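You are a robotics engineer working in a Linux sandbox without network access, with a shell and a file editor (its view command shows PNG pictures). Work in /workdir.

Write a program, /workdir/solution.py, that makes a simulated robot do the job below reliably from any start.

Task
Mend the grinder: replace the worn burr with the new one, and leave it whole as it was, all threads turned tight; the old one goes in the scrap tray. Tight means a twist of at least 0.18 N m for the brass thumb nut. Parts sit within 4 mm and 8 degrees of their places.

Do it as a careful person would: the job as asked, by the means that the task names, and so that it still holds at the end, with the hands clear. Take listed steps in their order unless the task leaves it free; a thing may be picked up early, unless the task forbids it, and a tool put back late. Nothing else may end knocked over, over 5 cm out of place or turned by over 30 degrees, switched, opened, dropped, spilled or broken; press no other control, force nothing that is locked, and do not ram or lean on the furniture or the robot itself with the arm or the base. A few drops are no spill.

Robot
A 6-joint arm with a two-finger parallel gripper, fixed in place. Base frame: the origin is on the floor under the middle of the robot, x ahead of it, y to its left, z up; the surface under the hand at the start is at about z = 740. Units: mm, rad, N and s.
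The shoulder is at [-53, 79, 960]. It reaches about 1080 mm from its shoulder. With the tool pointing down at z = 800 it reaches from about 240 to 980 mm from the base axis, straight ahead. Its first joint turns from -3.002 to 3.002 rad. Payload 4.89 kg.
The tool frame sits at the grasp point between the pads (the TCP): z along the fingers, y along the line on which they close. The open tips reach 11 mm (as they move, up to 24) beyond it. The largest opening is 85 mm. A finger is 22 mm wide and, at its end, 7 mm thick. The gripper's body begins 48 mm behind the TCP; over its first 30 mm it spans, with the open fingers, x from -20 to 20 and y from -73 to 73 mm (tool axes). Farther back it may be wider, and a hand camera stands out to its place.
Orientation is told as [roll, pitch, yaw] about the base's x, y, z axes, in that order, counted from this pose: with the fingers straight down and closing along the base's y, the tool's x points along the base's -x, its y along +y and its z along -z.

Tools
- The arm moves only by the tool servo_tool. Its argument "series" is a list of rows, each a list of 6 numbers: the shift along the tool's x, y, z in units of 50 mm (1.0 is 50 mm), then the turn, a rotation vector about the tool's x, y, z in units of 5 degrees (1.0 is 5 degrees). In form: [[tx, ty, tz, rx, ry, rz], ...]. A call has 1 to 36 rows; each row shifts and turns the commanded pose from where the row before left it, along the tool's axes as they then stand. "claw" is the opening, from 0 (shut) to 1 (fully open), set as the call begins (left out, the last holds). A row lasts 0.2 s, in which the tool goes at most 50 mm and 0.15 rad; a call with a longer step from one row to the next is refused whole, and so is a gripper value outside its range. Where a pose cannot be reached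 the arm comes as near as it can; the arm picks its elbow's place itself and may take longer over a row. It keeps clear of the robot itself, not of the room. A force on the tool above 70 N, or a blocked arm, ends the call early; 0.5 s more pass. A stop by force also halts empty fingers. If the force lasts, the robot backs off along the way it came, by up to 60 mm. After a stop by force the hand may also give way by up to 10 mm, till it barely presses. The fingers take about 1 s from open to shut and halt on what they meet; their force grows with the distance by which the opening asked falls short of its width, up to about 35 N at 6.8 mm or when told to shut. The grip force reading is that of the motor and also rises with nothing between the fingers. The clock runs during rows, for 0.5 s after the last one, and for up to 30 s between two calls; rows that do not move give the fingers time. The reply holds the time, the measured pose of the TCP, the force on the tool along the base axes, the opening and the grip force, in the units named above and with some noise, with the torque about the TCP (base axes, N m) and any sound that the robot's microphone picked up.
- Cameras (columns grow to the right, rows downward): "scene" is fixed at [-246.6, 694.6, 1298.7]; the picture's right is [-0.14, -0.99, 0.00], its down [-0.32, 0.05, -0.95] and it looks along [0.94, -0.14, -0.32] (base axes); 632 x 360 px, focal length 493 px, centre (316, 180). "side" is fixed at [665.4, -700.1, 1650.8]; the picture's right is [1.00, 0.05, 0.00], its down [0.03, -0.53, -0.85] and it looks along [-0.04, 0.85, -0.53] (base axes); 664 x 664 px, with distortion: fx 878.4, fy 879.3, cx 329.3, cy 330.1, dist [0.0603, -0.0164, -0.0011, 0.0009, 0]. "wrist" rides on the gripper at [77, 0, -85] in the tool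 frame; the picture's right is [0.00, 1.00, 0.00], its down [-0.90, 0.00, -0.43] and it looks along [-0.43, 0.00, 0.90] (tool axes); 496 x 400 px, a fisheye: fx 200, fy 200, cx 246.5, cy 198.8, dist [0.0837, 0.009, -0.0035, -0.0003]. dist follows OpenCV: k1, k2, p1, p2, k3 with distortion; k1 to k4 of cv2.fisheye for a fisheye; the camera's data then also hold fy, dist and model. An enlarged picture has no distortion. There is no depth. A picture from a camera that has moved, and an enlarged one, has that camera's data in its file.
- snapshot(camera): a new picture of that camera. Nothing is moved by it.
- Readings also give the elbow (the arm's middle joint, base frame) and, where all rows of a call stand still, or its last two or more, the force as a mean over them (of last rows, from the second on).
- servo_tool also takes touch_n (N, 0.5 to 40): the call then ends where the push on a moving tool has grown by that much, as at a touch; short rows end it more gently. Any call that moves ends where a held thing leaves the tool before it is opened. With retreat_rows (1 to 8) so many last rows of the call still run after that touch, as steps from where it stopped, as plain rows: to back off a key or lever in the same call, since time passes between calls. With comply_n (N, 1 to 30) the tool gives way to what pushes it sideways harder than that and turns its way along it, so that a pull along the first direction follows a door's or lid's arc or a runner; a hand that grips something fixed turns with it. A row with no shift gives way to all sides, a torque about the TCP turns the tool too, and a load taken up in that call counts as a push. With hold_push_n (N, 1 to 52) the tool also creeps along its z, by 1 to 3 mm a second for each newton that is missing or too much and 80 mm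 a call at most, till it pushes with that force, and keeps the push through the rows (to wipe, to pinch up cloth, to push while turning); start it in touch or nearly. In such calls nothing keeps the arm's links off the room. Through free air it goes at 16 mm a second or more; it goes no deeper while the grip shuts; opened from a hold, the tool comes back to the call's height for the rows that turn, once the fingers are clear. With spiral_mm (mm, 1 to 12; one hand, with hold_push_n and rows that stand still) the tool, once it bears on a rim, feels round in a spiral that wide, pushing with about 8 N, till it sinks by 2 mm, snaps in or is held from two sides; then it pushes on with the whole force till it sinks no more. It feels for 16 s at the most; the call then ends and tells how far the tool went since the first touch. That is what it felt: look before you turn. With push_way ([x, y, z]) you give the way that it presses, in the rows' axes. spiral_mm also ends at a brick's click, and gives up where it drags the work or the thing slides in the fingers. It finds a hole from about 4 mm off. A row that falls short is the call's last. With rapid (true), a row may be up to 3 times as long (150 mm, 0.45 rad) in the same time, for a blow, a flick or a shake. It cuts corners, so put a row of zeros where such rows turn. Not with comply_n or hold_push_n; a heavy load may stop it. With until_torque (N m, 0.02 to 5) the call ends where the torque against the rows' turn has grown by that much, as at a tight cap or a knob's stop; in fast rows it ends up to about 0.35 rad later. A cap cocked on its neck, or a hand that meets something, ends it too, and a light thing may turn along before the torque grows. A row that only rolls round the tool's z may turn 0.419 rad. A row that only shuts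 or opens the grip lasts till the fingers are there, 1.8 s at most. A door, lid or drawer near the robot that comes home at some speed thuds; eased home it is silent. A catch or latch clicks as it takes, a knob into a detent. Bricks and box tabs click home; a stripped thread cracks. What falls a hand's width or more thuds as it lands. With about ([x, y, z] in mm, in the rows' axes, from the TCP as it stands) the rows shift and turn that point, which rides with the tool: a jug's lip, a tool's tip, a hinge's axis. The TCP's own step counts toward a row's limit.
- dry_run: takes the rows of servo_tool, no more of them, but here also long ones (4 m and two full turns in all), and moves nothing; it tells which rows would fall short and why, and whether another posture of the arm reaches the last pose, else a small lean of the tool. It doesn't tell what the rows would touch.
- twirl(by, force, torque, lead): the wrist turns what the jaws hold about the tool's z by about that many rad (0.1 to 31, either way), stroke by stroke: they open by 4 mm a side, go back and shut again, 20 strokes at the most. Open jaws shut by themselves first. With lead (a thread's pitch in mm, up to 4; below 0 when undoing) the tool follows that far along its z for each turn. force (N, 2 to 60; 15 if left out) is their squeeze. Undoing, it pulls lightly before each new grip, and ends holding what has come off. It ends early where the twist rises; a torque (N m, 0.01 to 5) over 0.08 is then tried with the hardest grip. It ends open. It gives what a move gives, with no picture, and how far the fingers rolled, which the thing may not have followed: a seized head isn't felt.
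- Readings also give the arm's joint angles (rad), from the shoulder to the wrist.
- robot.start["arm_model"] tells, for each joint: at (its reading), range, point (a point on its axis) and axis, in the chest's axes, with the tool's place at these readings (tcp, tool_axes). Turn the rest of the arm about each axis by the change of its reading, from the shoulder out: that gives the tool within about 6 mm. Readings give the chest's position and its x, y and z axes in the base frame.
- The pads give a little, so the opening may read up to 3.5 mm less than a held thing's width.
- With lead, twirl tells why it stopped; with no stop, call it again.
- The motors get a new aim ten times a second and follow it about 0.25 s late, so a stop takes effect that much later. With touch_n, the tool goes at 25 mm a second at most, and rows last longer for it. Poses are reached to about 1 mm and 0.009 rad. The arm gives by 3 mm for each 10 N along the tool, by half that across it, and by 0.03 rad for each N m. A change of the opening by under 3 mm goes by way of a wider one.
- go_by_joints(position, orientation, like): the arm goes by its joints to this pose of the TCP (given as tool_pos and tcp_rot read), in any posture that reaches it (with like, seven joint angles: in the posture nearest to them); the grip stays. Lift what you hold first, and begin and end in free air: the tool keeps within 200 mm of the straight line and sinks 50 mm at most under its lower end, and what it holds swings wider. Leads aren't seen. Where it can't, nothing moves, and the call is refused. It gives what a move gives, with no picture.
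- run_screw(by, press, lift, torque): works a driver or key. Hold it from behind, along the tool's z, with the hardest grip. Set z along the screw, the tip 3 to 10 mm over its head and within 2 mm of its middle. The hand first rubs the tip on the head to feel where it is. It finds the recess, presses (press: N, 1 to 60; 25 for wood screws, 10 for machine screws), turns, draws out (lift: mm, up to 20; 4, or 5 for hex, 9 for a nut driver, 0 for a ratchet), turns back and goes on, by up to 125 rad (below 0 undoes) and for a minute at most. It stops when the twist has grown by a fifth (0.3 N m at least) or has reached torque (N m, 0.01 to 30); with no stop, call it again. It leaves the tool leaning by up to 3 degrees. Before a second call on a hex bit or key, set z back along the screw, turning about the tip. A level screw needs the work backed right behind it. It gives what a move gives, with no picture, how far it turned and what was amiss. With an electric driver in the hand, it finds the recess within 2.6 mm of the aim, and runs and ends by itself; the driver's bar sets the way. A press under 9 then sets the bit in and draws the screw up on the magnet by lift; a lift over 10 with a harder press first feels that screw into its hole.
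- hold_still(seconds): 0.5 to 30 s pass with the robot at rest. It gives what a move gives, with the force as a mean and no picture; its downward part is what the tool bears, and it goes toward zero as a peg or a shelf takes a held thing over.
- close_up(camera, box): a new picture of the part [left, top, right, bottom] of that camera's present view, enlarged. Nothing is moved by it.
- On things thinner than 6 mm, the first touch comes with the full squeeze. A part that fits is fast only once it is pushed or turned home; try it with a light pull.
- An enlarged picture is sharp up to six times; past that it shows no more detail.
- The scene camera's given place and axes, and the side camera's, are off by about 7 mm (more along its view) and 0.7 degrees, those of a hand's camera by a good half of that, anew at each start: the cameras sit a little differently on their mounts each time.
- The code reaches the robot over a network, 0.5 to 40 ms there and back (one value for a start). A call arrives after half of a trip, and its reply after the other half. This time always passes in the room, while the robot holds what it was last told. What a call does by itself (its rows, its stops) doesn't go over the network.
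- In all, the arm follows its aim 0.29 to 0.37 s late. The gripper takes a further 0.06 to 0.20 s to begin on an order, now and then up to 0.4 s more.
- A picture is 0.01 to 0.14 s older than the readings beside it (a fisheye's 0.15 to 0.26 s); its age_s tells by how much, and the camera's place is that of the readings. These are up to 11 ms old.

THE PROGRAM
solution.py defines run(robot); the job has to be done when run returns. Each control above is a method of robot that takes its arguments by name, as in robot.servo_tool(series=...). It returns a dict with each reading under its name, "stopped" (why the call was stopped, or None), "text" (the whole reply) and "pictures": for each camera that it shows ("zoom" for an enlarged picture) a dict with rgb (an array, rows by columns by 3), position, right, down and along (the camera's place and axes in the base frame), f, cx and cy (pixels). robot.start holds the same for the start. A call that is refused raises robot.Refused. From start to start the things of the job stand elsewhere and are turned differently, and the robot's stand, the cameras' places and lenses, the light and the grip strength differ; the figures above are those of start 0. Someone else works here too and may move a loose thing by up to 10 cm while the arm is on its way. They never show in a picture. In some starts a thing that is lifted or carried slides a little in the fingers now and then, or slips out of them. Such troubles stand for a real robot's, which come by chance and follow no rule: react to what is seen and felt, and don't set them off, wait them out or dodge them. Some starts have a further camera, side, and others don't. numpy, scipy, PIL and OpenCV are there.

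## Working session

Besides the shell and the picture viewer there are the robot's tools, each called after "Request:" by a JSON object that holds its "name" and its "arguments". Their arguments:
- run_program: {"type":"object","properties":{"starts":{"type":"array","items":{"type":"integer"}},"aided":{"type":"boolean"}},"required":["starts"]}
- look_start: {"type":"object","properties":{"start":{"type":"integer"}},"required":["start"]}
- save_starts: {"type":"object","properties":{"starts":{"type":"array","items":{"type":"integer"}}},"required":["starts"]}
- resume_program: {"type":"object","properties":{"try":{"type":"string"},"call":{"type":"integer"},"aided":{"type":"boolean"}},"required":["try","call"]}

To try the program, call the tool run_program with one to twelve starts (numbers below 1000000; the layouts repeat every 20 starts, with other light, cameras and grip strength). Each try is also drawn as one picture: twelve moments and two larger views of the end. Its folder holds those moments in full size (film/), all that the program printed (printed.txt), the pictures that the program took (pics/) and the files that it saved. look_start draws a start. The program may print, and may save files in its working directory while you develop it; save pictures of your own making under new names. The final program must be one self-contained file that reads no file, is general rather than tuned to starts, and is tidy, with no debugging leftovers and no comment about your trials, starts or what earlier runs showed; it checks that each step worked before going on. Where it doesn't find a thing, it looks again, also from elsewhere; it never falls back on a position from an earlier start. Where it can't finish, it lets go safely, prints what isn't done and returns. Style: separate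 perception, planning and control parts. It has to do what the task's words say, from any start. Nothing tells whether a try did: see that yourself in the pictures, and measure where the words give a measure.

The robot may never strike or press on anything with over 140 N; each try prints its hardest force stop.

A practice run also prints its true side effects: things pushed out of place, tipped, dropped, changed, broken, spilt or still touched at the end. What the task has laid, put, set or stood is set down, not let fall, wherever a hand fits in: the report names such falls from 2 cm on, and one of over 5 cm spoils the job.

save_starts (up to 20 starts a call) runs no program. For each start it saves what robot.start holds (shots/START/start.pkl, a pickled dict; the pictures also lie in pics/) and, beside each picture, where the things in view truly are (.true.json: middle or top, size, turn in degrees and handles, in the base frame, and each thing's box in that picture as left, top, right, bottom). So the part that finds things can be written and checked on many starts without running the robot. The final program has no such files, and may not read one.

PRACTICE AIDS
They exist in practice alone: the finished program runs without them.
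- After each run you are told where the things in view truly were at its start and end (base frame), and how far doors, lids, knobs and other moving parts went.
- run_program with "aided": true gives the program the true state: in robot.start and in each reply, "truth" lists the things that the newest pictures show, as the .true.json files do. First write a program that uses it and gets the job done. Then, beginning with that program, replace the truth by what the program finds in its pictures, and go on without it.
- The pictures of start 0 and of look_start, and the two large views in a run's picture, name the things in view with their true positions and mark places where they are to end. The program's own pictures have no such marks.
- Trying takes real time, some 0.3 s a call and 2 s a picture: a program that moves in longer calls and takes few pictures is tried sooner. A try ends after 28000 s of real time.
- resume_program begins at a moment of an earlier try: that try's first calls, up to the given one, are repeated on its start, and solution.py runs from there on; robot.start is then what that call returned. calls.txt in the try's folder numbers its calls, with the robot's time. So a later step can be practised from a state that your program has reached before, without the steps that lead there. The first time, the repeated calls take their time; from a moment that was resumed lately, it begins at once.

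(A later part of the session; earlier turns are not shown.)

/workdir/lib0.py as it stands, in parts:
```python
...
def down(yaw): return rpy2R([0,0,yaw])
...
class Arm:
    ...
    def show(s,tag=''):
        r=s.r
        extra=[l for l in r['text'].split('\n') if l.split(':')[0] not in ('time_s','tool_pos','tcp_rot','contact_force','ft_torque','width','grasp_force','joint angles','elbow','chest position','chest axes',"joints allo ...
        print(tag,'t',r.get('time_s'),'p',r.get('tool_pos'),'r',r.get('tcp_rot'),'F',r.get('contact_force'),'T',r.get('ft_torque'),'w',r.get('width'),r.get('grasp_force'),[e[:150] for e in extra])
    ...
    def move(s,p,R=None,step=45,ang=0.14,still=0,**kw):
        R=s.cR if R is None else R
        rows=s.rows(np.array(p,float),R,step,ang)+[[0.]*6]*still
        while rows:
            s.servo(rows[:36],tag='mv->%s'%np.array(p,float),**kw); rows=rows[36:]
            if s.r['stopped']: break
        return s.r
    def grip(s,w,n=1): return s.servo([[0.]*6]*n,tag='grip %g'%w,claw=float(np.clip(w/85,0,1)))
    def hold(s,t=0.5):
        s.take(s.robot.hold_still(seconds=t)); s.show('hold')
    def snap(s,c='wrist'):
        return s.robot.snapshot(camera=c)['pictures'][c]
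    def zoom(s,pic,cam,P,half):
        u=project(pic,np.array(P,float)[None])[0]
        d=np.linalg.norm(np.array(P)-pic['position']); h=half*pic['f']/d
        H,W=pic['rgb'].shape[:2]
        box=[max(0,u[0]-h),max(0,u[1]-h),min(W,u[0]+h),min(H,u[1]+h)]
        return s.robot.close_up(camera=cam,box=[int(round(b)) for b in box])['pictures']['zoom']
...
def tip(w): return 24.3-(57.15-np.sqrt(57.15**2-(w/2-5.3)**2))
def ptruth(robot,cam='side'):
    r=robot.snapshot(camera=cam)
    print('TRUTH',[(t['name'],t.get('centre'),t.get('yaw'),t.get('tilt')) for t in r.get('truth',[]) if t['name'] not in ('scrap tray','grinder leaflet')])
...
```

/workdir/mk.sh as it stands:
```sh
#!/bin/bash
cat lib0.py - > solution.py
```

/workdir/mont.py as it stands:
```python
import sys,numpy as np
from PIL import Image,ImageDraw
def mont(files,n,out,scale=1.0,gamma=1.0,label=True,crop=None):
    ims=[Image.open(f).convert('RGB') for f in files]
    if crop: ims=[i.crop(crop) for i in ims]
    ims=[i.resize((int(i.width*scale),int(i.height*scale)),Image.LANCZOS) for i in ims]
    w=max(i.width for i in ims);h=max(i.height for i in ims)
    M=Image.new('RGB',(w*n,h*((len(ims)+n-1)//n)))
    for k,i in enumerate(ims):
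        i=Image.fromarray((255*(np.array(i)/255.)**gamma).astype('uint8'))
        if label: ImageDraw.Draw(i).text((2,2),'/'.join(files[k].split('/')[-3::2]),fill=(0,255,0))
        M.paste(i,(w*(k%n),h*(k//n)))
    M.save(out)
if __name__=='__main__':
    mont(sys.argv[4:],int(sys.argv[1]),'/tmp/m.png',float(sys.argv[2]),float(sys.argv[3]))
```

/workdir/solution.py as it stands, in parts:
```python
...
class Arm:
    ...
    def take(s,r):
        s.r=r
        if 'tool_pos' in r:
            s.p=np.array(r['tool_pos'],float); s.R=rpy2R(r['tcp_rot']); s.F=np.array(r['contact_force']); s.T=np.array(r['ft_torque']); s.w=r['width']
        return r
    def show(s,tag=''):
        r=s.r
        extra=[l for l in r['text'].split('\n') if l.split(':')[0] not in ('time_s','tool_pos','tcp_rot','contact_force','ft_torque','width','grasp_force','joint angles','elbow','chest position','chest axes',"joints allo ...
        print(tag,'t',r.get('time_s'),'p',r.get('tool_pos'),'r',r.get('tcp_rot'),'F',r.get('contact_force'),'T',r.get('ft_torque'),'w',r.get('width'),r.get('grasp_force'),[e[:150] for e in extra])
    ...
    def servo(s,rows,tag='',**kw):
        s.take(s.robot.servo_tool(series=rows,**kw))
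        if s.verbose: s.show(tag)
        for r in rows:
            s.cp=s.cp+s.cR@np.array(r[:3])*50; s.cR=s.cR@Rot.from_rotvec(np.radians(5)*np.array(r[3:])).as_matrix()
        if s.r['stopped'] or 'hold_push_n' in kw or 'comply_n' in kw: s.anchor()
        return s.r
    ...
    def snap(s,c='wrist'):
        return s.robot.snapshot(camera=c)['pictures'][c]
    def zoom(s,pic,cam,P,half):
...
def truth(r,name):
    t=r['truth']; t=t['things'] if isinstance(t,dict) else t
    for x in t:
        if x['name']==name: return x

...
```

Request:
{"name": "resume_program", "arguments": {"try": "008_start1", "call": 65, "aided": true}}

```text
start 1: the program ran to its end; ended at 381 s after 23 calls; force stops 0; side effects: none; picture: runs/009_start1/film.png
truly, at the start (base frame, mm): new burr middle [403.0, 489.0, 752.0], turned -35.0 degrees; ring carrier middle [583.0, 421.0, 874.0], turned -45.0 degrees; hopper gasket middle [583.0, 421.0, 874.0], turned -45.0 degrees; grinder hopper middle [583.0, 421.0, 922.0], turned -45.0 degrees; grinder lid middle [583.0, 421.0, 972.0], turned -45.0 degrees; scrap tray top [838.0, 251.0, 744.0], turned -45.0 degrees
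truly, at the end (base frame, mm): new burr middle [403.0, 489.0, 752.0], turned -35.0 degrees; bean auger middle [583.0, 421.0, 885.0], turned -45.0 degrees; ring carrier middle [426.0, 265.0, 757.0], turned -45.0 degrees; hopper gasket middle [426.0, 265.0, 757.0], turned -45.0 degrees; grinder hopper middle [720.0, 286.0, 782.0], turned -44.0 degrees; grinder lid middle [612.0, 209.0, 754.0], turned -49.0 degrees; brass thumb nut middle [366.0, 371.0, 747.0], turned -134.0 degrees; worn burr middle [583.0, 421.0, 867.0], turned -45.0 degrees; scrap tray top [838.0, 251.0, 744.0], turned -45.0 degrees; coffee grinder middle [562.0, 400.0, 821.0], turned -45.0 degrees; scrap tray middle [838.0, 251.0, 754.0], turned -45.0 degrees; grinder leaflet middle [552.0, 792.0, 873.0], turned -27.0 degrees
[0.002, -0.016, 3.105] F [-0.2, 0.4, -0.8] T [-0.07, 0.03, 0.03] w 28.2 30.8 ['fingers rolled: -7.679', 'strokes: 3', 'stopped: it has come off its thread and is still held']
TRUTH [('new burr', [403.0, 489.0, 752.0], -35.0, 0), ('bean auger', [583.0, 421.0, 885.0], -45.0, 0), ('ring carrier', [426.0, 265.0, 757.0], -45.0, 0), ('hopper gasket', [426.0, 265.0, 757.0], -45.0, 0), ('grinder hopper', [720.0, 286.0, 782.0], -44.0, 0), ('grinder lid', [612.0, 209.0, 754.0], -49.0, 0), ('brass thumb nut', [582.0, 420.0, 911.0], -1.0, 1), ('worn burr', [583.0, 421.0, 867.0], -45.0, 0), ('coffee grinder', [562.0, 400.0, 821.0], -45.0, 0)]
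mv->[582.6 420.5 955.4] t 366.1 p [584.2, 420.0, 956.3] r [0.002, -0.016, 3.105] F [-0.4, -0.6, 0.1] T [-0.01, 0.01, 0.02] w 28.2 31.5 ['mean force: [-0.03, 0.05, -0.51]']
mv->[582.6 420.5 975.4] t 370.2 p [583.9, 420.6, 977.3] r [0.0, 0.0, 0.787] F [0.6, 0.1, -0.5] T [-0.01, 0.0, 0.02] w 28.2 30.6 []
mv->[364.1 371.3 975.4] t 371.9 p [365.8, 372.6, 975.0] r [0.0, 0.0, 0.791] F [0.4, 0.5, -0.7] T [0.03, 0.02, -0.02] w 28.2 30.8 []
mv->[364.1 371.3 785. ] t 373.5 p [364.8, 370.1, 783.7] r [0.0, 0.0, 0.791] F [0.0, 0.3, -0.6] T [0.0, -0.01, 0.01] w 28.2 31.1 []
mv->[364.1 371.3 755. ] t 375.8 p [365.8, 370.5, 772.4] r [0.0, 0.0, 0.791] F [0.2, 0.1, 0.1] T [-0.02, 0.02, -0.05] w 28.2 30.5 ["stopped in row 9: the force on the tool changed by as much as was asked; the commanded pose now lies on the row's line, as far along as the tool got"]
grip 45 t 377.0 p [365.8, 370.5, 772.3] r [0.0, 0.0, 0.791] F [0.4, 0.3, -0.6] T [0.01, -0.03, -0.02] w 44.7 0.1 ['mean force: [0.06, -0.27, 0.12]']
mv->[364.1 371.3 810. ] t 378.0 p [364.1, 372.6, 809.7] r [0.0, -0.001, 0.791] F [-0.2, 1.1, 0.3] T [0.0, 0.0, -0.02] w 44.7 0.1 []
mv->[364.1 371.3 950. ] t 379.4 p [363.1, 370.6, 950.4] r [0.0, -0.001, 0.791] F [0.4, 0.0, -0.2] T [-0.03, -0.01, -0.03] w 44.7 0.0 []
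mv->[583.3 420.8 940. ] t 381.0 p [583.2, 418.5, 941.7] r [0.002, 0.003, 0.79] F [0.5, 0.3, 0.2] T [0.0, 0.05, -0.01] w 44.7 0.1 []
TRUTH [('new burr', [403.0, 489.0, 752.0], -35.0, 0), ('bean auger', [583.0, 421.0, 885.0], -45.0, 0), ('ring carrier', [426.0, 265.0, 757.0], -45.0, 0), ('hopper gasket', [426.0, 265.0, 757.0], -45.0, 0), ('grinder hopper', [720.0, 286.0, 782.0], -44.0, 0), ('grinder lid', [612.0, 209.0, 754.0], -49.0, 0), ('brass thumb nut', [366.0, 371.0, 747.0], -134.0, 0), ('worn burr', [583.0, 421.0, 867.0], -45.0, 0), ('coffee grinder', [562.0, 400.0, 821.0], -45.0, 0)]
```

```bash
cd /workdir; d=$(ls -d runs/* | tail -1); head -n 5 $d/printed.txt | cut -c1-400;  tail -n 4 $d/calls.txt; python3 mont.py 4 1 0.65 $(ls $d/pics/*zoom.png| tail -4)
```

```text
mv->[583.3 420.8 927.5] t 264.7 p [583.4, 420.9, 927.7] r [0.0, 0.002, 3.131] F [0.9, -0.4, 0.6] T [0.0, 0.0, 0.03] w 42.1 0.0 []
twirl t 330.5 p [583.1, 420.4, 928.7] r [0.009, -0.005, 1.709] F [0.2, -0.2, -0.3] T [0.02, 0.0, 0.01] w 41.6 0.1 ['mean force: [0.02, -0.27, 2.34]', 'fingers rolled: -7.697', 'strokes: 7']
TRUTH [('new burr', [403.0, 489.0, 752.0], -35.0, 0), ('bean auger', [583.0, 421.0, 885.0], -45.0, 0), ('ring carrier', [426.0, 265.0, 757.0], -45.0, 0), ('hopper gasket', [426.0, 265.0, 757.0], -45.0, 0), ('grinder hopper', [720.0, 286.0, 782.0], -44.0, 0), ('grinder lid', [612.0, 209.0, 754.0], -49.0, 0), ('brass thumb nut', [583.0, 421.0, 906.0], -81.0, 0), ('worn burr', [583.0, 421.0, 867.0], 
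twirl t 363.4 p [582.6, 420.5, 935.4] r [0.002, -0.016, 3.105] F [-0.2, 0.4, -0.8] T [-0.07, 0.03, 0.03] w 28.2 30.8 ['fingers rolled: -7.679', 'strokes: 3', 'stopped: it has come off its thread and is still held']
TRUTH [('new burr', [403.0, 489.0, 752.0], -35.0, 0), ('bean auger', [583.0, 421.0, 885.0], -45.0, 0), ('ring carrier', [426.0, 265.0, 757.0], -45.0, 0), ('hopper gasket', [426.0, 265.0, 757.0], -45.0, 0), ('grinder hopper', [720.0, 286.0, 782.0], -44.0, 0), ('grinder lid', [612.0, 209.0, 754.0], -49.0, 0), ('brass thumb nut', [582.0, 420.0, 911.0], -1.0, 1), ('worn burr', [583.0, 421.0, 867.0], -
85 381.0 s servo_tool
86 381.0 s snapshot
87 381.1 s close_up
88 381.1 s snapshot
```

View /tmp/m.png

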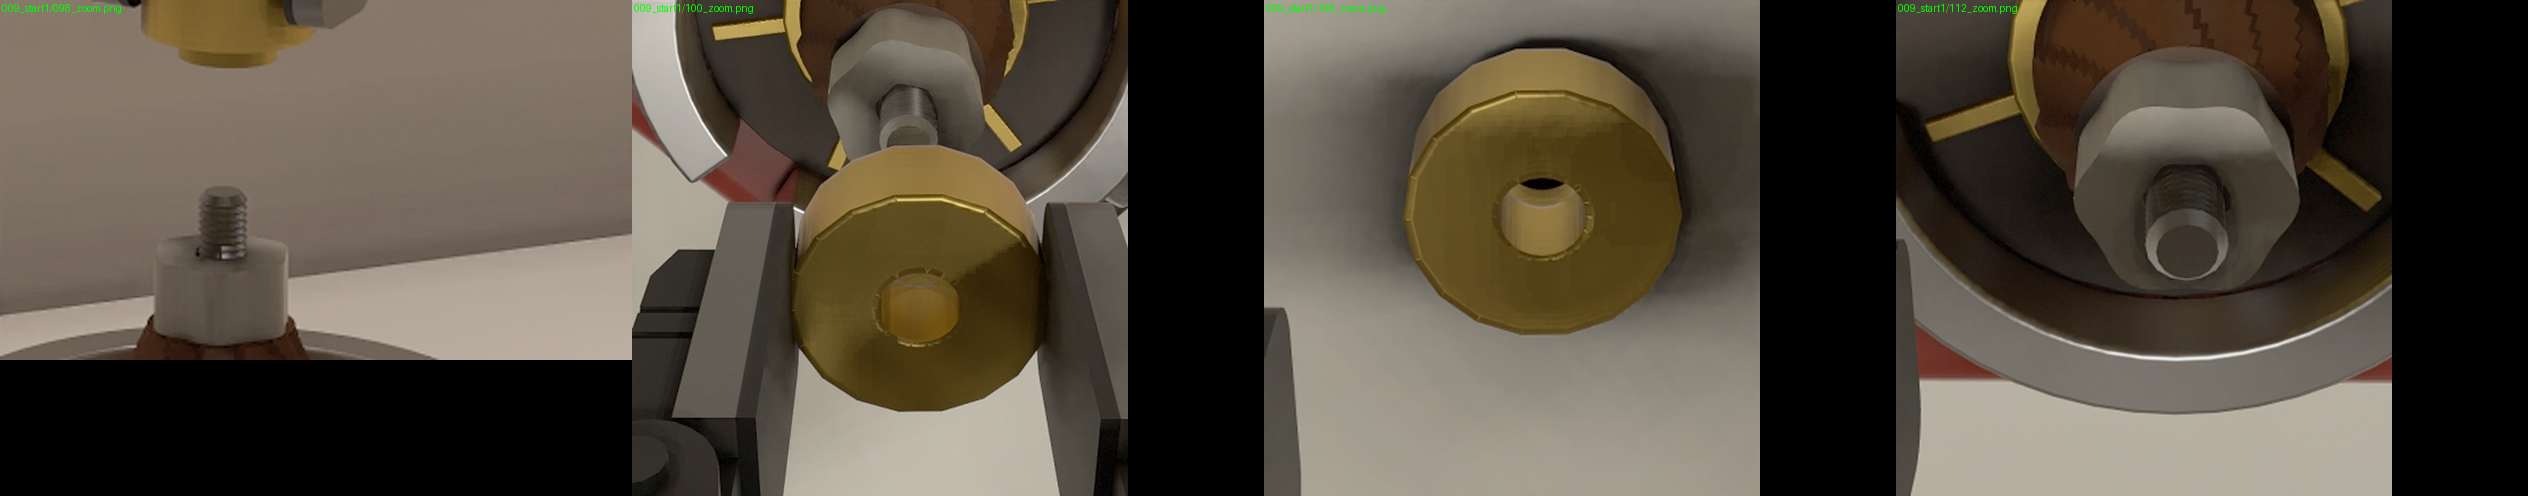

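```bash
cd /workdir; ./mk.sh <<'E'
def run(robot):
    a=Arm(robot); R=down(YAW+np.radians(30)); a.verbose=False
    a.move(G+930*Z,R,claw=0.45)
    a.move(G+(881+tip(21))*Z,step=3,touch_n=5)
    a.verbose=True
    a.grip(0); a.hold()
    a.move(a.cp+5*Z,step=1,still=3)
    a.move(a.cp+35*Z,step=2,still=3)
    a.verbose=False
    s=a.snap('scene'); a.zoom(s,'scene',G+895*Z,30)
    w=a.snap(); a.zoom(w,'wrist',G+910*Z,30)
    N=G-ex*190-ey*120
    a.move(N+a.cp[2]*Z); a.move(N+780*Z); a.move(N+755*Z,step=2,touch_n=3); a.show(); a.grip(40)
    a.move(N+810*Z,step=20)
    w=a.snap(); a.zoom(w,'wrist',N+750*Z,20)
    a.move(N+950*Z); a.move(G+940*Z,down(YAW),claw=0.6)
    w=a.snap(); a.zoom(w,'wrist',G+885*Z,25)
    a.verbose=True
    a.move(G+(859+tip(36))*Z,step=3,touch_n=5)
    a.grip(0); a.hold()
    a.move(a.cp+5*Z,step=1,still=3)
    a.move(a.cp+55*Z,step=2,still=3)
    s=a.snap('scene'); a.zoom(s,'scene',G+890*Z,45)
    w=a.snap(); a.zoom(w,'wrist',G+900*Z,35)
    ptruth(robot)
E
```

```text
(no output)
```

Request:
{"name": "resume_program", "arguments": {"try": "009_start1", "call": 85, "aided": true}}

```text
start 1: the program ran to its end; ended at 467 s after 31 calls; force stops 0; side effects: mill worn is still touched; picture: runs/010_start1/film.png
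truly, at the start (base frame, mm): new burr middle [403.0, 489.0, 752.0], turned -35.0 degrees; ring carrier middle [583.0, 421.0, 874.0], turned -45.0 degrees; hopper gasket middle [583.0, 421.0, 874.0], turned -45.0 degrees; grinder hopper middle [583.0, 421.0, 922.0], turned -45.0 degrees; grinder lid middle [583.0, 421.0, 972.0], turned -45.0 degrees; scrap tray top [838.0, 251.0, 744.0], turned -45.0 degrees
truly, at the end (base frame, mm): new burr middle [403.0, 489.0, 752.0], turned -35.0 degrees; bean auger middle [366.0, 470.0, 746.0], turned -45.0 degrees; ring carrier middle [426.0, 265.0, 757.0], turned -45.0 degrees; hopper gasket middle [426.0, 265.0, 757.0], turned -45.0 degrees; grinder hopper middle [720.0, 286.0, 782.0], turned -44.0 degrees; grinder lid middle [612.0, 209.0, 754.0], turned -49.0 degrees; brass thumb nut middle [544.0, 640.0, 747.0], turned 173.0 degrees; worn burr middle [583.0, 421.0, 928.0], turned -45.0 degrees; scrap tray top [838.0, 251.0, 744.0], turned -45.0 degrees; coffee grinder middle [562.0, 400.0, 821.0], turned -45.0 degrees; scrap tray middle [838.0, 251.0, 754.0], turned -45.0 degrees; grinder leaflet middle [552.0, 792.0, 873.0], turned -27.0 degrees
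grip 0 t 431.4 p [583.0, 419.8, 907.9] r [-0.004, 0.007, 1.311] F [-0.8, 0.6, -0.4] T [-0.01, 0.02, -0.01] w 21.4 31.3 ['mean force: [0.06, 0.1, 0.0]']
hold t 432.4 p [583.0, 419.8, 907.9] r [-0.004, 0.007, 1.311] F [0.7, 0.8, 0.0] T [0.03, -0.01, 0.03] w 21.4 30.6 ['mean force: [-0.15, -0.25, 0.02]']
mv->[583.3  420.8  910.06] t 434.6 p [582.8, 420.5, 912.0] r [-0.004, 0.007, 1.311] F [0.3, -0.7, -0.2] T [0.0, 0.02, -0.02] w 21.4 31.2 ['mean force: [0.22, -0.87, 0.09]']
mv->[583.3  420.8  945.06] t 439.4 p [583.9, 420.7, 946.4] r [-0.004, 0.007, 1.309] F [0.0, 0.1, -0.7] T [0.01, 0.0, -0.01] w 21.4 30.7 ['mean force: [-0.06, -0.19, 0.13]']
 t 444.9 p [365.2, 468.9, 768.8] r [-0.004, 0.007, 1.309] F [0.2, -0.2, -0.5] T [0.02, -0.05, -0.02] w 21.4 30.2 ["stopped in row 9: the force on the tool changed by as much as was asked; the commanded pose now lies on the row's line, as far along as the tool got"]
mv->[583.3  420.8  881.87] t 455.1 p [583.2, 420.5, 880.9] r [0.005, -0.003, 0.787] F [-0.7, -0.7, -0.5] T [0.03, -0.03, 0.01] w 50.9 0.0 []
grip 0 t 456.5 p [583.1, 420.5, 881.1] r [0.005, -0.003, 0.787] F [-0.7, -0.2, 0.4] T [-0.01, -0.02, 0.01] w 36.0 31.1 ['mean force: [0.17, 0.22, 0.42]']
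hold t 457.6 p [583.1, 420.5, 881.1] r [0.005, -0.003, 0.787] F [0.6, -0.1, 0.2] T [-0.02, -0.04, 0.0] w 36.0 30.8 ['mean force: [-0.08, 0.05, -0.04]']
mv->[583.3  420.8  886.87] t 459.7 p [582.6, 420.8, 885.2] r [0.005, -0.003, 0.787] F [-0.3, -0.6, -0.8] T [-0.01, 0.01, 0.0] w 36.0 30.6 ['mean force: [0.16, -0.2, -0.67]']
mv->[583.3  420.8  941.87] t 466.6 p [582.4, 420.7, 942.1] r [0.005, -0.003, 0.787] F [0.7, 0.7, -0.9] T [0.03, -0.01, -0.02] w 36.0 30.7 ['mean force: [-0.04, 0.14, -1.21]']
TRUTH [('new burr', [403.0, 489.0, 752.0], -35.0, 0), ('bean auger', [366.0, 470.0, 746.0], -45.0, 0), ('ring carrier', [426.0, 265.0, 757.0], -45.0, 0), ('hopper gasket', [426.0, 265.0, 757.0], -45.0, 0), ('grinder hopper', [720.0, 286.0, 782.0], -44.0, 0), ('grinder lid', [612.0, 209.0, 754.0], -49.0, 0), ('brass thumb nut', [544.0, 640.0, 747.0], 173.0, 0), ('worn burr', [583.0, 421.0, 928.0], -45.0, 0), ('coffee grinder', [562.0, 400.0, 821.0], -45.0, 0)]
```

```bash
cd /workdir; d=$(ls -d runs/* | tail -1); tail -n 6 $d/calls.txt; python3 mont.py 3 1 0.65 $(ls $d/pics/*zoom.png| tail -6)
```

```text
111 466.6 s servo_tool
112 466.6 s snapshot
113 466.6 s close_up
114 466.6 s snapshot
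115 466.6 s close_up
116 466.6 s snapshot
```

View /tmp/m.png

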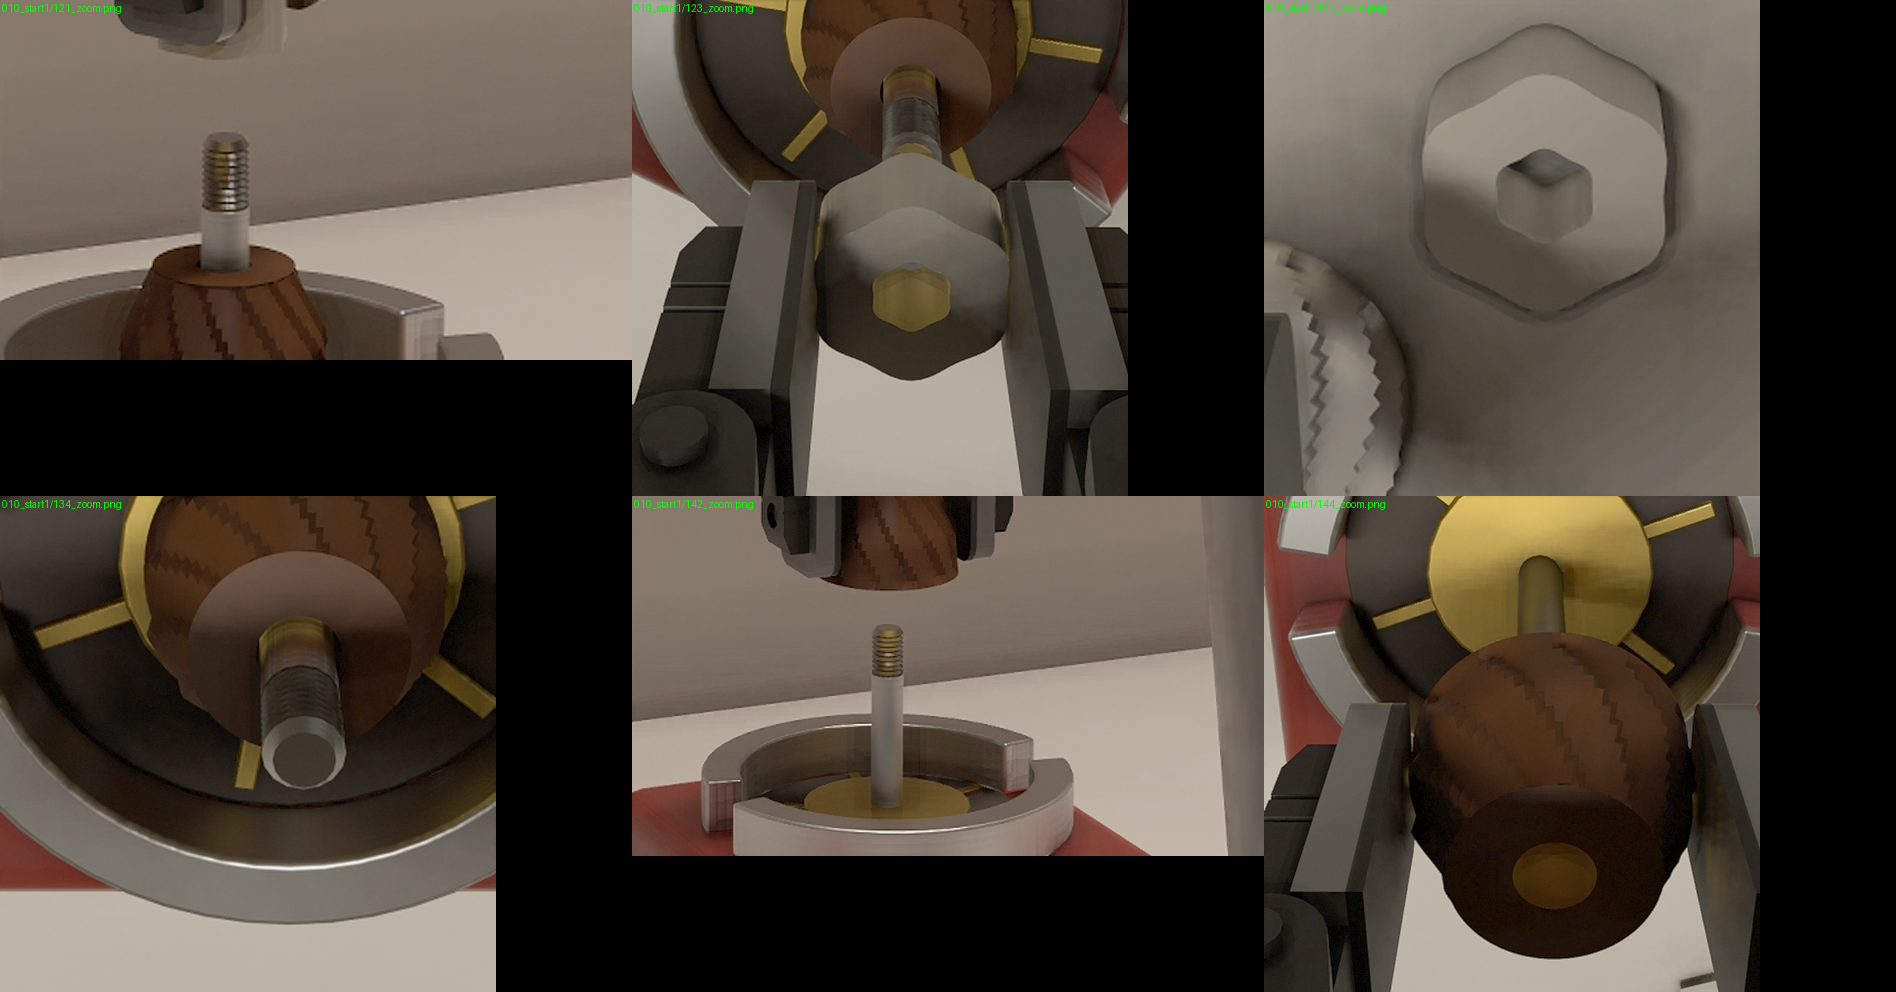

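```bash
cd /workdir; cat > aided.py <<'E'
import numpy as np, cv2, time, pickle
from scipy.spatial.transform import Rotation as Rot
np.set_printoptions(precision=2, suppress=True, linewidth=200)
R0=np.diag([-1.,1,-1]); Z=np.array([0,0,1.]); T=740.
LOG=open('log.txt','w')
def log(*a): print(*a,file=LOG,flush=True)
def rpy2R(r): return Rot.from_euler('xyz',r).as_matrix()@R0
def down(yaw,pitch=0,roll=0): return rpy2R([roll,pitch,yaw])
def A(*a): return np.array(a,float)
def tip(w): return 24.3-(57.15-np.sqrt(57.15**2-(w/2-5.3)**2))
def project(c,P):
    Q=(P-c['position'])@np.array([c['right'],c['down'],c['along']]).T
    if c.get('model')=='fisheye':
        r=np.hypot(Q[:,0],Q[:,1]); th=np.arctan2(r,Q[:,2]); k=c['dist']
        td=th*(1+k[0]*th**2+k[1]*th**4+k[2]*th**6+k[3]*th**8)
        xy=Q[:,:2]*(td/np.maximum(r,1e-9))[:,None]
    else: xy=Q[:,:2]/Q[:,2:]
    return xy*[c['f'],c.get('fy',c['f'])]+[c['cx'],c['cy']]
DATA=[]
class Arm:
    def __init__(s,robot):
        s.robot=robot; s.take(robot.start); s.anchor(); s.truth={}; s.note(robot.start)
    def note(s,r):
        for t in r.get('truth',[]):
            if 'centre' in t or t['name'] not in s.truth: s.truth[t['name']]=t
    def anchor(s): s.cp,s.cR=s.p.copy(),s.R.copy()
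    def take(s,r):
        s.r=r; s.p=np.array(r['tool_pos'],float); s.R=rpy2R(r['tcp_rot']); s.F=np.array(r.get('mean force',r['contact_force'])); s.T=np.array(r['ft_torque']); s.w=r['width']
    def show(s,tag=''):
        r=s.r
        extra=[l[:200] for l in r['text'].split('\n') if l.split(':')[0] not in ('time_s','tool_pos','tcp_rot','contact_force','ft_torque','width','grasp_force','joint angles','elbow','chest position','chest axes',"joints allow a turn about the tool's z of")]
        log(tag,'t',r.get('time_s'),'p',r.get('tool_pos'),'r',r.get('tcp_rot'),'F',r.get('contact_force'),'T',r.get('ft_torque'),'w',r.get('width'),r.get('grasp_force'),extra)
    def rows(s,p,R,step=45,ang=0.14):
        rv=Rot.from_matrix(s.cR.T@R).as_rotvec(); d=p-s.cp
        n=max(1,int(np.ceil(max(np.linalg.norm(d)/step,np.linalg.norm(rv)/ang))))
        out=[];Rk=s.cR
        for k in range(n):
            out.append(list(Rk.T@d/n/50)+list(rv/n/np.radians(5)))
            Rk=Rk@Rot.from_rotvec(rv/n).as_matrix()
        return [[float(x) for x in r] for r in out]
    def servo(s,rows,tag='',**kw):
        p0,R0_=s.cp.copy(),s.cR.copy()
        s.take(s.robot.servo_tool(series=rows,**kw)); s.show(tag)
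        for r in rows:
            s.cp=s.cp+s.cR@np.array(r[:3])*50; s.cR=s.cR@Rot.from_rotvec(np.radians(5)*np.array(r[3:])).as_matrix()
        if s.r['stopped'] and "row's line" in s.r['stopped'] and np.linalg.norm(s.cp-p0)>0.5:
            d=(s.cp-p0)/np.linalg.norm(s.cp-p0); s.cp=p0+d*((s.p-p0)@d)
        elif s.r['stopped'] or 'hold_push_n' in kw or 'comply_n' in kw: s.anchor()
    def move(s,p,R=None,step=45,ang=0.14,still=0,**kw):
        R=s.cR if R is None else R
        rows=s.rows(np.array(p,float),R,step,ang)+[[0.]*6]*still
        while rows:
            s.servo(rows[:36],tag='mv->%s'%np.array(p,float),**kw); rows=rows[36:]
            if s.r['stopped']: break
        return s.r['stopped']
    def fine(s,p,R=None):
        R=s.cR if R is None else R
        s.move(p,R,step=10,still=1)
        for i in range(3):
            e=(p-s.p); er=Rot.from_matrix(R@s.R.T).as_rotvec()
            if np.hypot(*e[:2])<0.5 and np.linalg.norm(er)<0.007: break
            s.cp=s.cp-0.7*e; s.cR=Rot.from_rotvec(-0.7*er).as_matrix()@s.cR
            s.move(p,R,still=1)
    def grip(s,w,n=1): s.servo([[0.]*6]*n,tag='grip %g'%w,claw=float(np.clip(w/85,0,1)))
    def snap(s,tag,c='wrist'):
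        r=s.robot.snapshot(camera=c); s.note(r); pic=r['pictures'][c]
        DATA.append(dict(tag=tag,pic=pic,p=s.p,R=s.R,w=s.w,truth=r.get('truth'))); return pic
    def zoom(s,tag,P,half):
        M=np.array([[0,1,0],[-.9,0,-.43],[-.43,0,.9]])@s.R.T
        pic=dict(s.robot.start['pictures']['wrist']) if 'wrist' in s.robot.start.get('pictures',{}) else dict(f=200.,cx=246.5,cy=198.8,model='fisheye',dist=[0.0837, 0.009, -0.0035, -0.0003])
        pic.update(position=s.p+s.R@A(77,0,-85),right=M[0],down=M[1],along=M[2])
        u=project(pic,np.array(P,float)[None])[0]
        d=np.linalg.norm(np.array(P)-pic['position']); h=half*pic['f']/d
        box=[max(0,u[0]-h),max(0,u[1]-h),min(496,u[0]+h),min(400,u[1]+h)]
        r=s.robot.close_up(camera='wrist',box=[int(round(b)) for b in box]); s.note(r)
        DATA.append(dict(tag=tag,pic=r['pictures']['zoom'],p=s.p,R=s.R,w=s.w,truth=r.get('truth')))
        log('ZOOM',tag,[(t['name'],t.get('centre'),t.get('yaw'),t.get('tilt')) for t in r.get('truth',[]) if t['name']==NAMES.get(tag.split()[0])])
NAMES=dict(lid='grinder lid',hopper='grinder hopper',carrier='ring carrier',nut='brass thumb nut',auger='bean auger',worn='worn burr',new='new burr')
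#            seat  tipz  width open  radius height  offset
PARTS=dict(lid=(218,12,23,45,51,28,0),hopper=(140,67,4,26,50,85,48.2),carrier=(117,25,44,62,50,35,0),nut=(151,4,28,44,14,15,0),auger=(139,2,21.4,38,12,12,0),worn=(115,3,36,47,18,24,0),new=(115,3,36,47,18,24,0))
def run(robot):
    try: job(robot)
    finally: pickle.dump(DATA,open('data.pkl','wb'))
def job(robot):
    a=Arm(robot)
    t=a.truth['ring carrier']; G=A(*t['centre'][:2],0); gy=np.radians(t['yaw']); ex=A(np.cos(gy),np.sin(gy),0); ey=A(-np.sin(gy),np.cos(gy),0); Y=gy+np.pi/2
    B=A(*a.truth['new burr']['centre'][:2],0)
    a.move(G-ey*150+1150*Z,down(Y)); a.snap('overview')
    a.move(G-ex*100+1150*Z,down(Y)); a.snap('overview')
    for dy,pi,ro,h,off in [(0,0,0,1040,0),(1.5,0,0,1040,0),(1.5,0,0.3,1080,0),(0,-0.35,0,1040,0),(-1.5,0,0,1040,30),(-1.5,0.2,0,1100,0),(0,0,0,1120,40)]:
        R=down(Y+dy,pi,ro); a.move(G+968*Z-R[:,2]*(h-968)+R[:,1]*off,R,still=2); a.zoom('lid calib',G+968*Z,65)
    spots={}; cand=[G+ex*x+ey*y for x,y in [(160,-60),(160,-200),(20,-230),(-130,-200),(-170,-70),(290,-130),(-260,-170)]]
    cand=[c for c in cand if np.linalg.norm(c-B)>110]
    for n,c in zip(['hopper','lid','carrier','nut','auger'],cand): spots[n]=c
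    yaws=dict(lid=Y,hopper=Y,carrier=Y,nut=Y,auger=Y+np.pi/6,worn=Y,new=Y)
    def tcp(n,xy,bottom,R): 
        p=PARTS[n]; return xy*[1,1,0]+Z*(bottom+p[1]+tip(p[2]))-R[:,1]*p[6]
    def travel(p,R,h,**kw):
        if a.cp[2]<h-1: a.move(a.cp*[1,1,0]+h*Z,step=30)
        a.move(p*[1,1,0]+h*Z,R,step=30,**kw)
    def look(n,xy,bottom,h,R):
        p=PARTS[n]; top=bottom+p[5]
        P=xy+Z*(top+(65 if p[4]>20 else 50))-R[:,0]*25
        travel(P,R,max(h,P[2]),claw=1.); a.move(P,still=2)
        a.zoom(n+' look',xy+Z*(top-p[5]/3),p[4]*1.25+10)
        t=a.truth[NAMES[n]]; return A(*t['centre'][:2],0)
    def pick(n,xy,bottom,R):
        p=PARTS[n]; P=tcp(n,xy,bottom,R)
        a.move(P*[1,1,0]+Z*a.cp[2],R,claw=p[3]/85)
        a.fine(P+Z*(p[5]-p[1]+6),R)
        a.move(P,step=4,touch_n=6); a.grip(0)
    def inhand(n):
        p=PARTS[n]; a.zoom(n+' held',a.p+a.R[:,2]*(tip(p[2])+p[1]-p[5]*0.7)+a.R[:,1]*p[6],p[4]*1.25+10)
    def put(n,xy,h,R,floor=T):
        P=tcp(n,xy,floor,R); travel(P,R,h); inhand(n); a.move(P+Z*12,step=25); a.move(P-Z*8,step=2,touch_n=2.5); a.grip(PARTS[n][3]); a.move(P+Z*(PARTS[n][5]-PARTS[n][1]+15),step=20)
    H=dict(lid=1040,hopper=1030,carrier=975,nut=945,auger=945,worn=945,new=945)
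    h=1060
    for n in ['lid','hopper','carrier','nut','auger','worn']:
        R=down(yaws[n]); bottom=T+PARTS[n][0]
        look(n,G,bottom,h,R); pick(n,G,bottom,R)
        if n=='nut':
            z=a.cp[2]; a.servo([[0,0,0,0,0,-1.5]]*3+[[0]*6]*2,'break')
            turned=0.39; yaw=Y+0.39
            def roll(d,**kw):
                k=int(np.ceil(abs(d)/0.4)); a.servo([[0,0,0,0,0,-d/k/np.radians(5)]]*k,'roll',**kw)
            for k in range(14):
                a.grip(38); roll(Y-2.2-yaw); yaw=Y-2.2
                a.move(G+Z*(z+turned*1.25/6.283),down(yaw)); a.grip(0)
                n_=30; a.servo([[0,0,-4/6.283*1.25/50/n_,0,0,-4/n_/np.radians(5)]]*n_+[[0]*6]*2,'stroke'); yaw+=4; turned+=4
                z0=a.p[2]; c=a.cp.copy()
                a.move(c+Z*2.5,still=3); log('PULL',turned,a.p[2]-z0,a.F)
                if a.F[2]>-2: break
                a.move(c)
        a.move(a.cp+Z*10,step=3,still=2); inhand(n)
        a.move(a.cp*[1,1,0]+Z*H[n],step=6)
        if n=='worn':
            t=a.truth['scrap tray']; C=A(*t.get('centre',t.get('top'))[:2],0)
            travel(C-ey*60-ex*40,R,945); a.snap('tray'); a.zoom('tray',C+755*Z,100)
            put(n,C-ex*25-ey*20,850,R,T+4); h=945
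        else: put(n,spots[n],H[n],R); h=H[n]
    travel(G-ex*0,down(Y),945,claw=1.); a.move(G+950*Z+ey*25,still=2); a.zoom('shaft',G+885*Z,25)
    a.move(G+1000*Z+ey*25,still=2); a.zoom('collar',G+865*Z,60); a.snap('bare')
    spots['new']=B
    for n in ['new','auger','nut','carrier','hopper','lid']:
        R=down(yaws[n]); p=PARTS[n]
        if n=='new':
            d=B-G; u,v=d@ex,d@ey
            R=down(Y+(-np.pi/2 if u<-95 and abs(v)<100 else (np.pi/2 if v>100 and u>-95 else 0)))
        xy=look(n,spots[n],T,h,R)
        if np.linalg.norm(xy-spots[n])>15: log('MOVED',n,xy,spots[n]); xy=look(n,xy,T,0,R)
        pick(n,xy,T,R); a.move(a.cp+Z*10,step=3,still=2); inhand(n)
        R=down(yaws[n]); P=tcp(n,G,T+p[0],R)
        travel(P,R,H[n]); h=max(H[n],T+p[0]+p[5]+45)
        entry=dict(new=46,auger=22,nut=10,carrier=49,hopper=26,lid=7)[n]
        a.fine(P+Z*(entry+5),R); inhand(n)
        if n!='nut':
            a.move(P-Z*4,step=2,touch_n=5); log('SEAT',n,a.p-P)
            if a.p[2]-P[2]>3:
                a.servo([[0]*6]*3,'spiral',hold_push_n=8,spiral_mm=4); a.move(a.cp*[1,1,0]+Z*(P[2]-4),step=2,touch_n=5); log('SEAT2',n,a.p-P)
            a.grip(p[3])
        else:
            a.move(P,step=1,touch_n=3); log('SEAT',n,a.p-P)
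            a.servo([[0,0,0,0,0,-1.5]]*12+[[0]*6]*2,'back',hold_push_n=4)
            a.servo([[0,0,0,0,0,1.5]]*28+[[0]*6]*2,'start',hold_push_n=4,until_torque=0.15)
            c=a.cp.copy(); a.move(c+Z*3,still=3); log('PULL',a.p-c,a.F); a.move(c+Z*1)
            for k in range(6):
                a.take(robot.twirl(by=31,force=20,lead=1.25,torque=0.3)); a.show('twirl'); a.anchor()
                if 'stopped' in a.r['text']: break
        a.move(a.cp+Z*(p[5]-p[1]+12),step=10)
        look(n,G,T+p[0],0,R)
    a.move(a.cp+60*Z)
E
cp aided.py solution.py
```

```text
(no output)
```

Request:
{"name": "run_program", "arguments": {"starts": [1], "aided": true}}

```text
start 1: the program ran to its end; ended at 525 s after 359 calls; force stops 13, the hardest at 102 N; side effects: mill body was pushed out of place; picture: runs/011_start1/film.png
truly, at the start (base frame, mm): new burr middle [403.0, 489.0, 752.0], turned -35.0 degrees; ring carrier middle [583.0, 421.0, 874.0], turned -45.0 degrees; hopper gasket middle [583.0, 421.0, 874.0], turned -45.0 degrees; grinder hopper middle [583.0, 421.0, 922.0], turned -45.0 degrees; grinder lid middle [583.0, 421.0, 972.0], turned -45.0 degrees; scrap tray top [838.0, 251.0, 744.0], turned -45.0 degrees
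truly, at the end (base frame, mm): new burr middle [484.0, 500.0, 752.0], turned -36.0 degrees; bean auger middle [74.0, 599.0, 885.0], turned -117.0 degrees; ring carrier middle [583.0, 421.0, 757.0], turned -45.0 degrees; hopper gasket middle [583.0, 421.0, 757.0], turned -45.0 degrees; grinder hopper middle [636.0, 365.0, 786.0], turned -121.0 degrees; grinder lid middle [550.0, 473.0, 771.0], turned -52.0 degrees; brass thumb nut middle [74.0, 598.0, 904.0], turned 62.0 degrees; worn burr middle [75.0, 598.0, 867.0], turned -117.0 degrees; scrap tray top [836.0, 252.0, 744.0], turned -46.0 degrees
```

```bash
cd /workdir; d=$(ls -d runs/* | tail -1); ls $d; grep -E "SEAT|PULL|MOVED|twirl|spiral|^back|^start|^break|sound" $d/log.txt | cut -c1-330
```

```text
calls.txt
data.pkl
film
film.png
log.txt
pics
printed.txt
solution.py
break t 117.6 p [583.4, 421.0, 917.1] r [0.002, -0.005, 1.175] F [-0.8, 0.2, 0.1] T [0.0, -0.02, -0.01] w 28.2 30.1 ['mean force: [-0.14, -0.19, 0.04]']
PULL 4.39 0.0 [ 0.3   0.08 -4.68]
PULL 8.39 0.0 [ 1.16  0.78 -4.99]
PULL 12.39 0.10000000000002274 [ 0.6  -0.02 -4.69]
PULL 16.39 0.0 [ 0.3   0.06 -2.39]
PULL 20.39 0.0 [-2.77 -1.88 -4.25]
PULL 24.39 0.0 [ 0.71 -0.04 -4.77]
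PULL 28.39 0.0 [ 0.04  3.15 -1.15]
SEAT new [ 0.6   0.   -5.17]
MOVED auger [351. 367.   0.] [696.14 124.02   0.  ]
SEAT auger [ 0.5  -0.1  -4.14]
MOVED nut [204. 516.   0.] [349.65 371.5    0.  ]
SEAT nut [0.2  0.   1.17]
back t 402.9 p [583.3, 421.3, 896.8] r [0.004, -0.002, 2.353] F [0.5, 0.0, -0.4] T [0.03, -0.01, 0.02] w 0.0 25.0 ['mean force: [0.1, 0.22, -0.37]', 'stops so far: 13, the hardest at 102 N']
start t 409.5 p [583.0, 420.7, 847.4] r [-0.002, 0.0, -1.309] F [-0.2, 0.5, -0.7] T [0.03, 0.0, -0.05] w 0.0 24.8 ['mean force: [0.24, 0.33, -0.15]', 'stops so far: 13, the hardest at 102 N']
PULL [ 0.1 -0.1  3. ] [-0.2  -0.23  0.21]
twirl t 413.8 p [583.0, 420.8, 849.2] r [-0.002, 0.0, -1.309] F [0.3, 0.3, 0.5] T [-0.01, 0.01, 0.0] w 0.0 25.1 ['mean force: [0.29, 0.14, 0.09]', 'stops so far: 13, the hardest at 102 N', 'fingers rolled: 0.0', 'strokes: 0', 'stopped: the jaws are shut, and hold nothing']
SEAT carrier [-0.1  -0.2  -4.21]
MOVED hopper [643. 283.   0.] [653.71 265.44   0.  ]
SEAT hopper [ 0.52  0.48 -3.3 ]
SEAT lid [ 0.6  -0.8  -4.26]
```

```bash
cd /workdir; d=runs/011_start1; sed -n '/^break/,/^ZOOM nut held/p' $d/log.txt | tail -n 20 | cut -c1-220; sed -n '/^ZOOM nut held/,$p' $d/log.txt | head -3 | cut -c1-300; sed -n '/^break/,/^ZOOM nut held/p' $d/log.txt | head -n 8 | cut -c1-220
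```

```text
mv->[583.   421.   925.19] t 191.9 p [583.1, 420.9, 918.3] r [-0.003, -0.002, 2.58] F [-2.3, -3.0, -3.5] T [0.09, -0.11, 0.01] w 26.1 31.0 ['mean force: [-2.77, -1.88, -4.25]']
PULL 20.39 0.0 [-2.77 -1.88 -4.25]
mv->[583.   421.   922.69] t 192.7 p [583.1, 420.9, 918.3] r [-0.003, -0.002, 2.58] F [-4.2, -2.3, -0.6] T [0.06, -0.03, 0.04] w 26.1 30.8 []
grip 38 t 194.1 p [583.1, 420.9, 918.3] r [-0.003, -0.002, 2.58] F [-1.5, -0.8, 0.6] T [0.01, 0.0, 0.01] w 38.0 0.1 ['mean force: [0.12, -0.17, -0.12]']
roll t 196.8 p [583.4, 421.0, 917.9] r [0.002, 0.0, -1.417] F [0.0, -0.6, -0.9] T [0.0, 0.02, 0.0] w 38.0 0.2 []
mv->[583.   421.   922.69] t 197.6 p [583.5, 420.9, 917.8] r [0.0, 0.0, -1.419] F [-0.7, 0.2, 0.4] T [0.02, 0.0, 0.0] w 38.0 0.0 ['mean force: [-0.35, 0.15, -0.27]']
grip 0 t 198.8 p [583.3, 420.9, 917.9] r [0.0, 0.0, -1.417] F [-1.0, 0.4, 1.1] T [-0.01, 0.05, -0.02] w 26.4 31.0 ['mean force: [-0.09, -0.4, -0.02]']
stroke t 205.8 p [583.5, 420.6, 918.7] r [0.0, 0.0, 2.585] F [0.3, 0.5, 3.1] T [-0.03, 0.0, -0.01] w 26.0 30.6 ['mean force: [0.04, -0.07, 2.42]']
mv->[583.   421.   925.99] t 207.2 p [583.5, 420.6, 918.7] r [0.0, 0.0, 2.581] F [-0.4, -0.9, -5.9] T [0.0, 0.01, 0.0] w 26.0 30.7 ['mean force: [0.71, -0.04, -4.77]']
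PULL 24.39 0.0 [ 0.71 -0.04 -4.77]
mv->[583.   421.   923.49] t 208.0 p [583.5, 420.6, 918.7] r [0.0, 0.0, 2.581] F [1.9, 0.6, 0.3] T [-0.06, 0.07, 0.0] w 26.0 30.6 []
grip 38 t 209.2 p [582.6, 420.2, 917.9] r [0.0, 0.0, 2.581] F [-0.3, 0.0, 0.1] T [-0.04, -0.01, -0.01] w 38.0 0.1 ['mean force: [0.76, 0.57, 0.06]']
roll t 211.8 p [583.5, 420.2, 917.5] r [0.002, 0.004, -1.421] F [0.4, 0.8, -0.5] T [0.0, 0.03, 0.0] w 38.0 0.0 []
mv->[583.   421.   923.49] t 212.6 p [583.5, 420.4, 917.6] r [0.002, 0.004, -1.416] F [1.0, -0.3, 0.2] T [0.02, 0.02, -0.01] w 38.0 0.0 ['mean force: [-0.3, -0.05, -0.17]']
grip 0 t 213.8 p [583.4, 420.4, 917.7] r [0.0, 0.005, -1.416] F [-1.5, 0.4, 0.0] T [0.01, 0.05, 0.02] w 26.7 30.6 ['mean force: [-0.5, 0.13, 0.2]']
stroke t 220.8 p [583.3, 420.6, 918.7] r [0.0, 0.002, 2.583] F [0.0, 1.0, 2.9] T [-0.04, 0.04, -0.02] w 25.8 31.1 ['mean force: [-0.16, 0.13, 2.71]']
mv->[583.   421.   926.78] t 222.2 p [583.3, 420.5, 918.7] r [0.0, 0.0, 2.583] F [0.0, 3.5, -1.9] T [0.0, 0.0, -0.02] w 25.8 30.4 ['mean force: [0.04, 3.15, -1.15]']
PULL 28.39 0.0 [ 0.04  3.15 -1.15]
mv->[583.   421.   936.78] t 224.0 p [583.3, 420.5, 918.8] r [0.002, 0.0, 2.585] F [5.3, 2.2, -22.0] T [0.07, -0.19, 0.06] w 25.8 30.4 ['mean force: [5.14, 2.74, -22.25]']
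ZOOM nut held [('brass thumb nut', [583.0, 421.0, 904.0], 127.0, 0)]
ZOOM nut held [('brass thumb nut', [583.0, 421.0, 904.0], 127.0, 0)]
mv->[583. 421. 945.] t 225.0 p [581.6, 420.4, 922.9] r [0.004, -0.004, 2.581] F [-0.4, -0.2, -37.0] T [0.13, -0.09, 0.01] w 25.6 30.9 []
mv->[349.65 371.5  945.  ] t 228.4 p [350.4, 370.8, 937.3] r [0.002, 0.004, 0.784] F [0.0, 0.5, -36.3] T [-0.07, -0.08, -0.02] w 25.6 30.8 []
break t 117.6 p [583.4, 421.0, 917.1] r [0.002, -0.005, 1.175] F [-0.8, 0.2, 0.1] T [0.0, -0.02, -0.01] w 28.2 30.1 ['mean force: [-0.14, -0.19, 0.04]']
grip 38 t 118.6 p [583.4, 421.0, 917.1] r [0.002, -0.005, 1.175] F [-0.5, -0.4, 0.8] T [-0.02, 0.0, 0.03] w 38.3 0.1 ['mean force: [0.04, -0.11, 0.09]']
roll t 120.6 p [583.2, 420.9, 917.4] r [0.005, 0.0, -1.417] F [-0.5, -0.1, 0.0] T [-0.02, 0.04, 0.01] w 38.3 0.0 []
mv->[583.   421.   918.71] t 121.4 p [583.2, 421.0, 917.3] r [0.005, 0.0, -1.412] F [-0.5, -0.7, -0.1] T [0.0, -0.02, 0.05] w 38.3 0.0 []
grip 0 t 122.8 p [583.2, 421.0, 917.3] r [0.005, 0.0, -1.422] F [0.1, -0.1, 0.0] T [-0.02, -0.01, 0.02] w 27.5 30.8 ['mean force: [0.22, 0.03, 0.06]']
stroke t 129.8 p [583.3, 420.5, 918.0] r [-0.002, -0.003, 2.579] F [-0.4, -0.7, -0.3] T [0.0, 0.01, 0.04] w 27.0 31.2 ['mean force: [0.22, -0.3, 0.22]']
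mv->[583.   421.   922.01] t 131.2 p [583.3, 420.6, 918.0] r [-0.002, -0.003, 2.578] F [0.2, -1.8, -5.1] T [0.03, -0.01, -0.04] w 27.0 30.7 ['mean force: [0.3, 0.08, -4.68]']
PULL 4.39 0.0 [ 0.3   0.08 -4.68]
```

```bash
cd /workdir; sed -n '1,/^NAMES/p' aided.py > base.py; cat base.py - > solution.py <<'E'
def run(robot):
    t0=time.time()
    a=Arm(robot); P=A(450,330,1100); R=down(0.785)
    a.move(P,R,still=2)
    def rep(tag): print(tag,a.r['time_s'],a.p,'tracked',a.cp,a.r['tcp_rot'],a.F)
    rep('0')
    for k in range(4): a.servo([[0,0,-0.00053,0,0,(-1)**k*0.7]]*30); rep('tiny+roll')
    for k in range(2): a.servo([[0,0,-0.002,0,0,(-1)**k*0.7]]*20); rep('0.1+roll')
    for k in range(2): a.servo([[0,0,-0.00053,0,0,0]]*36); rep('tiny')
    for k in range(2): a.servo(([[0,0,0,0,0,(-1)**k*4]]*2+[[0,0,-0.006,0,0,0]])*3); rep('alt')
    print(time.time()-t0)
E
```

```text
(no output)
```

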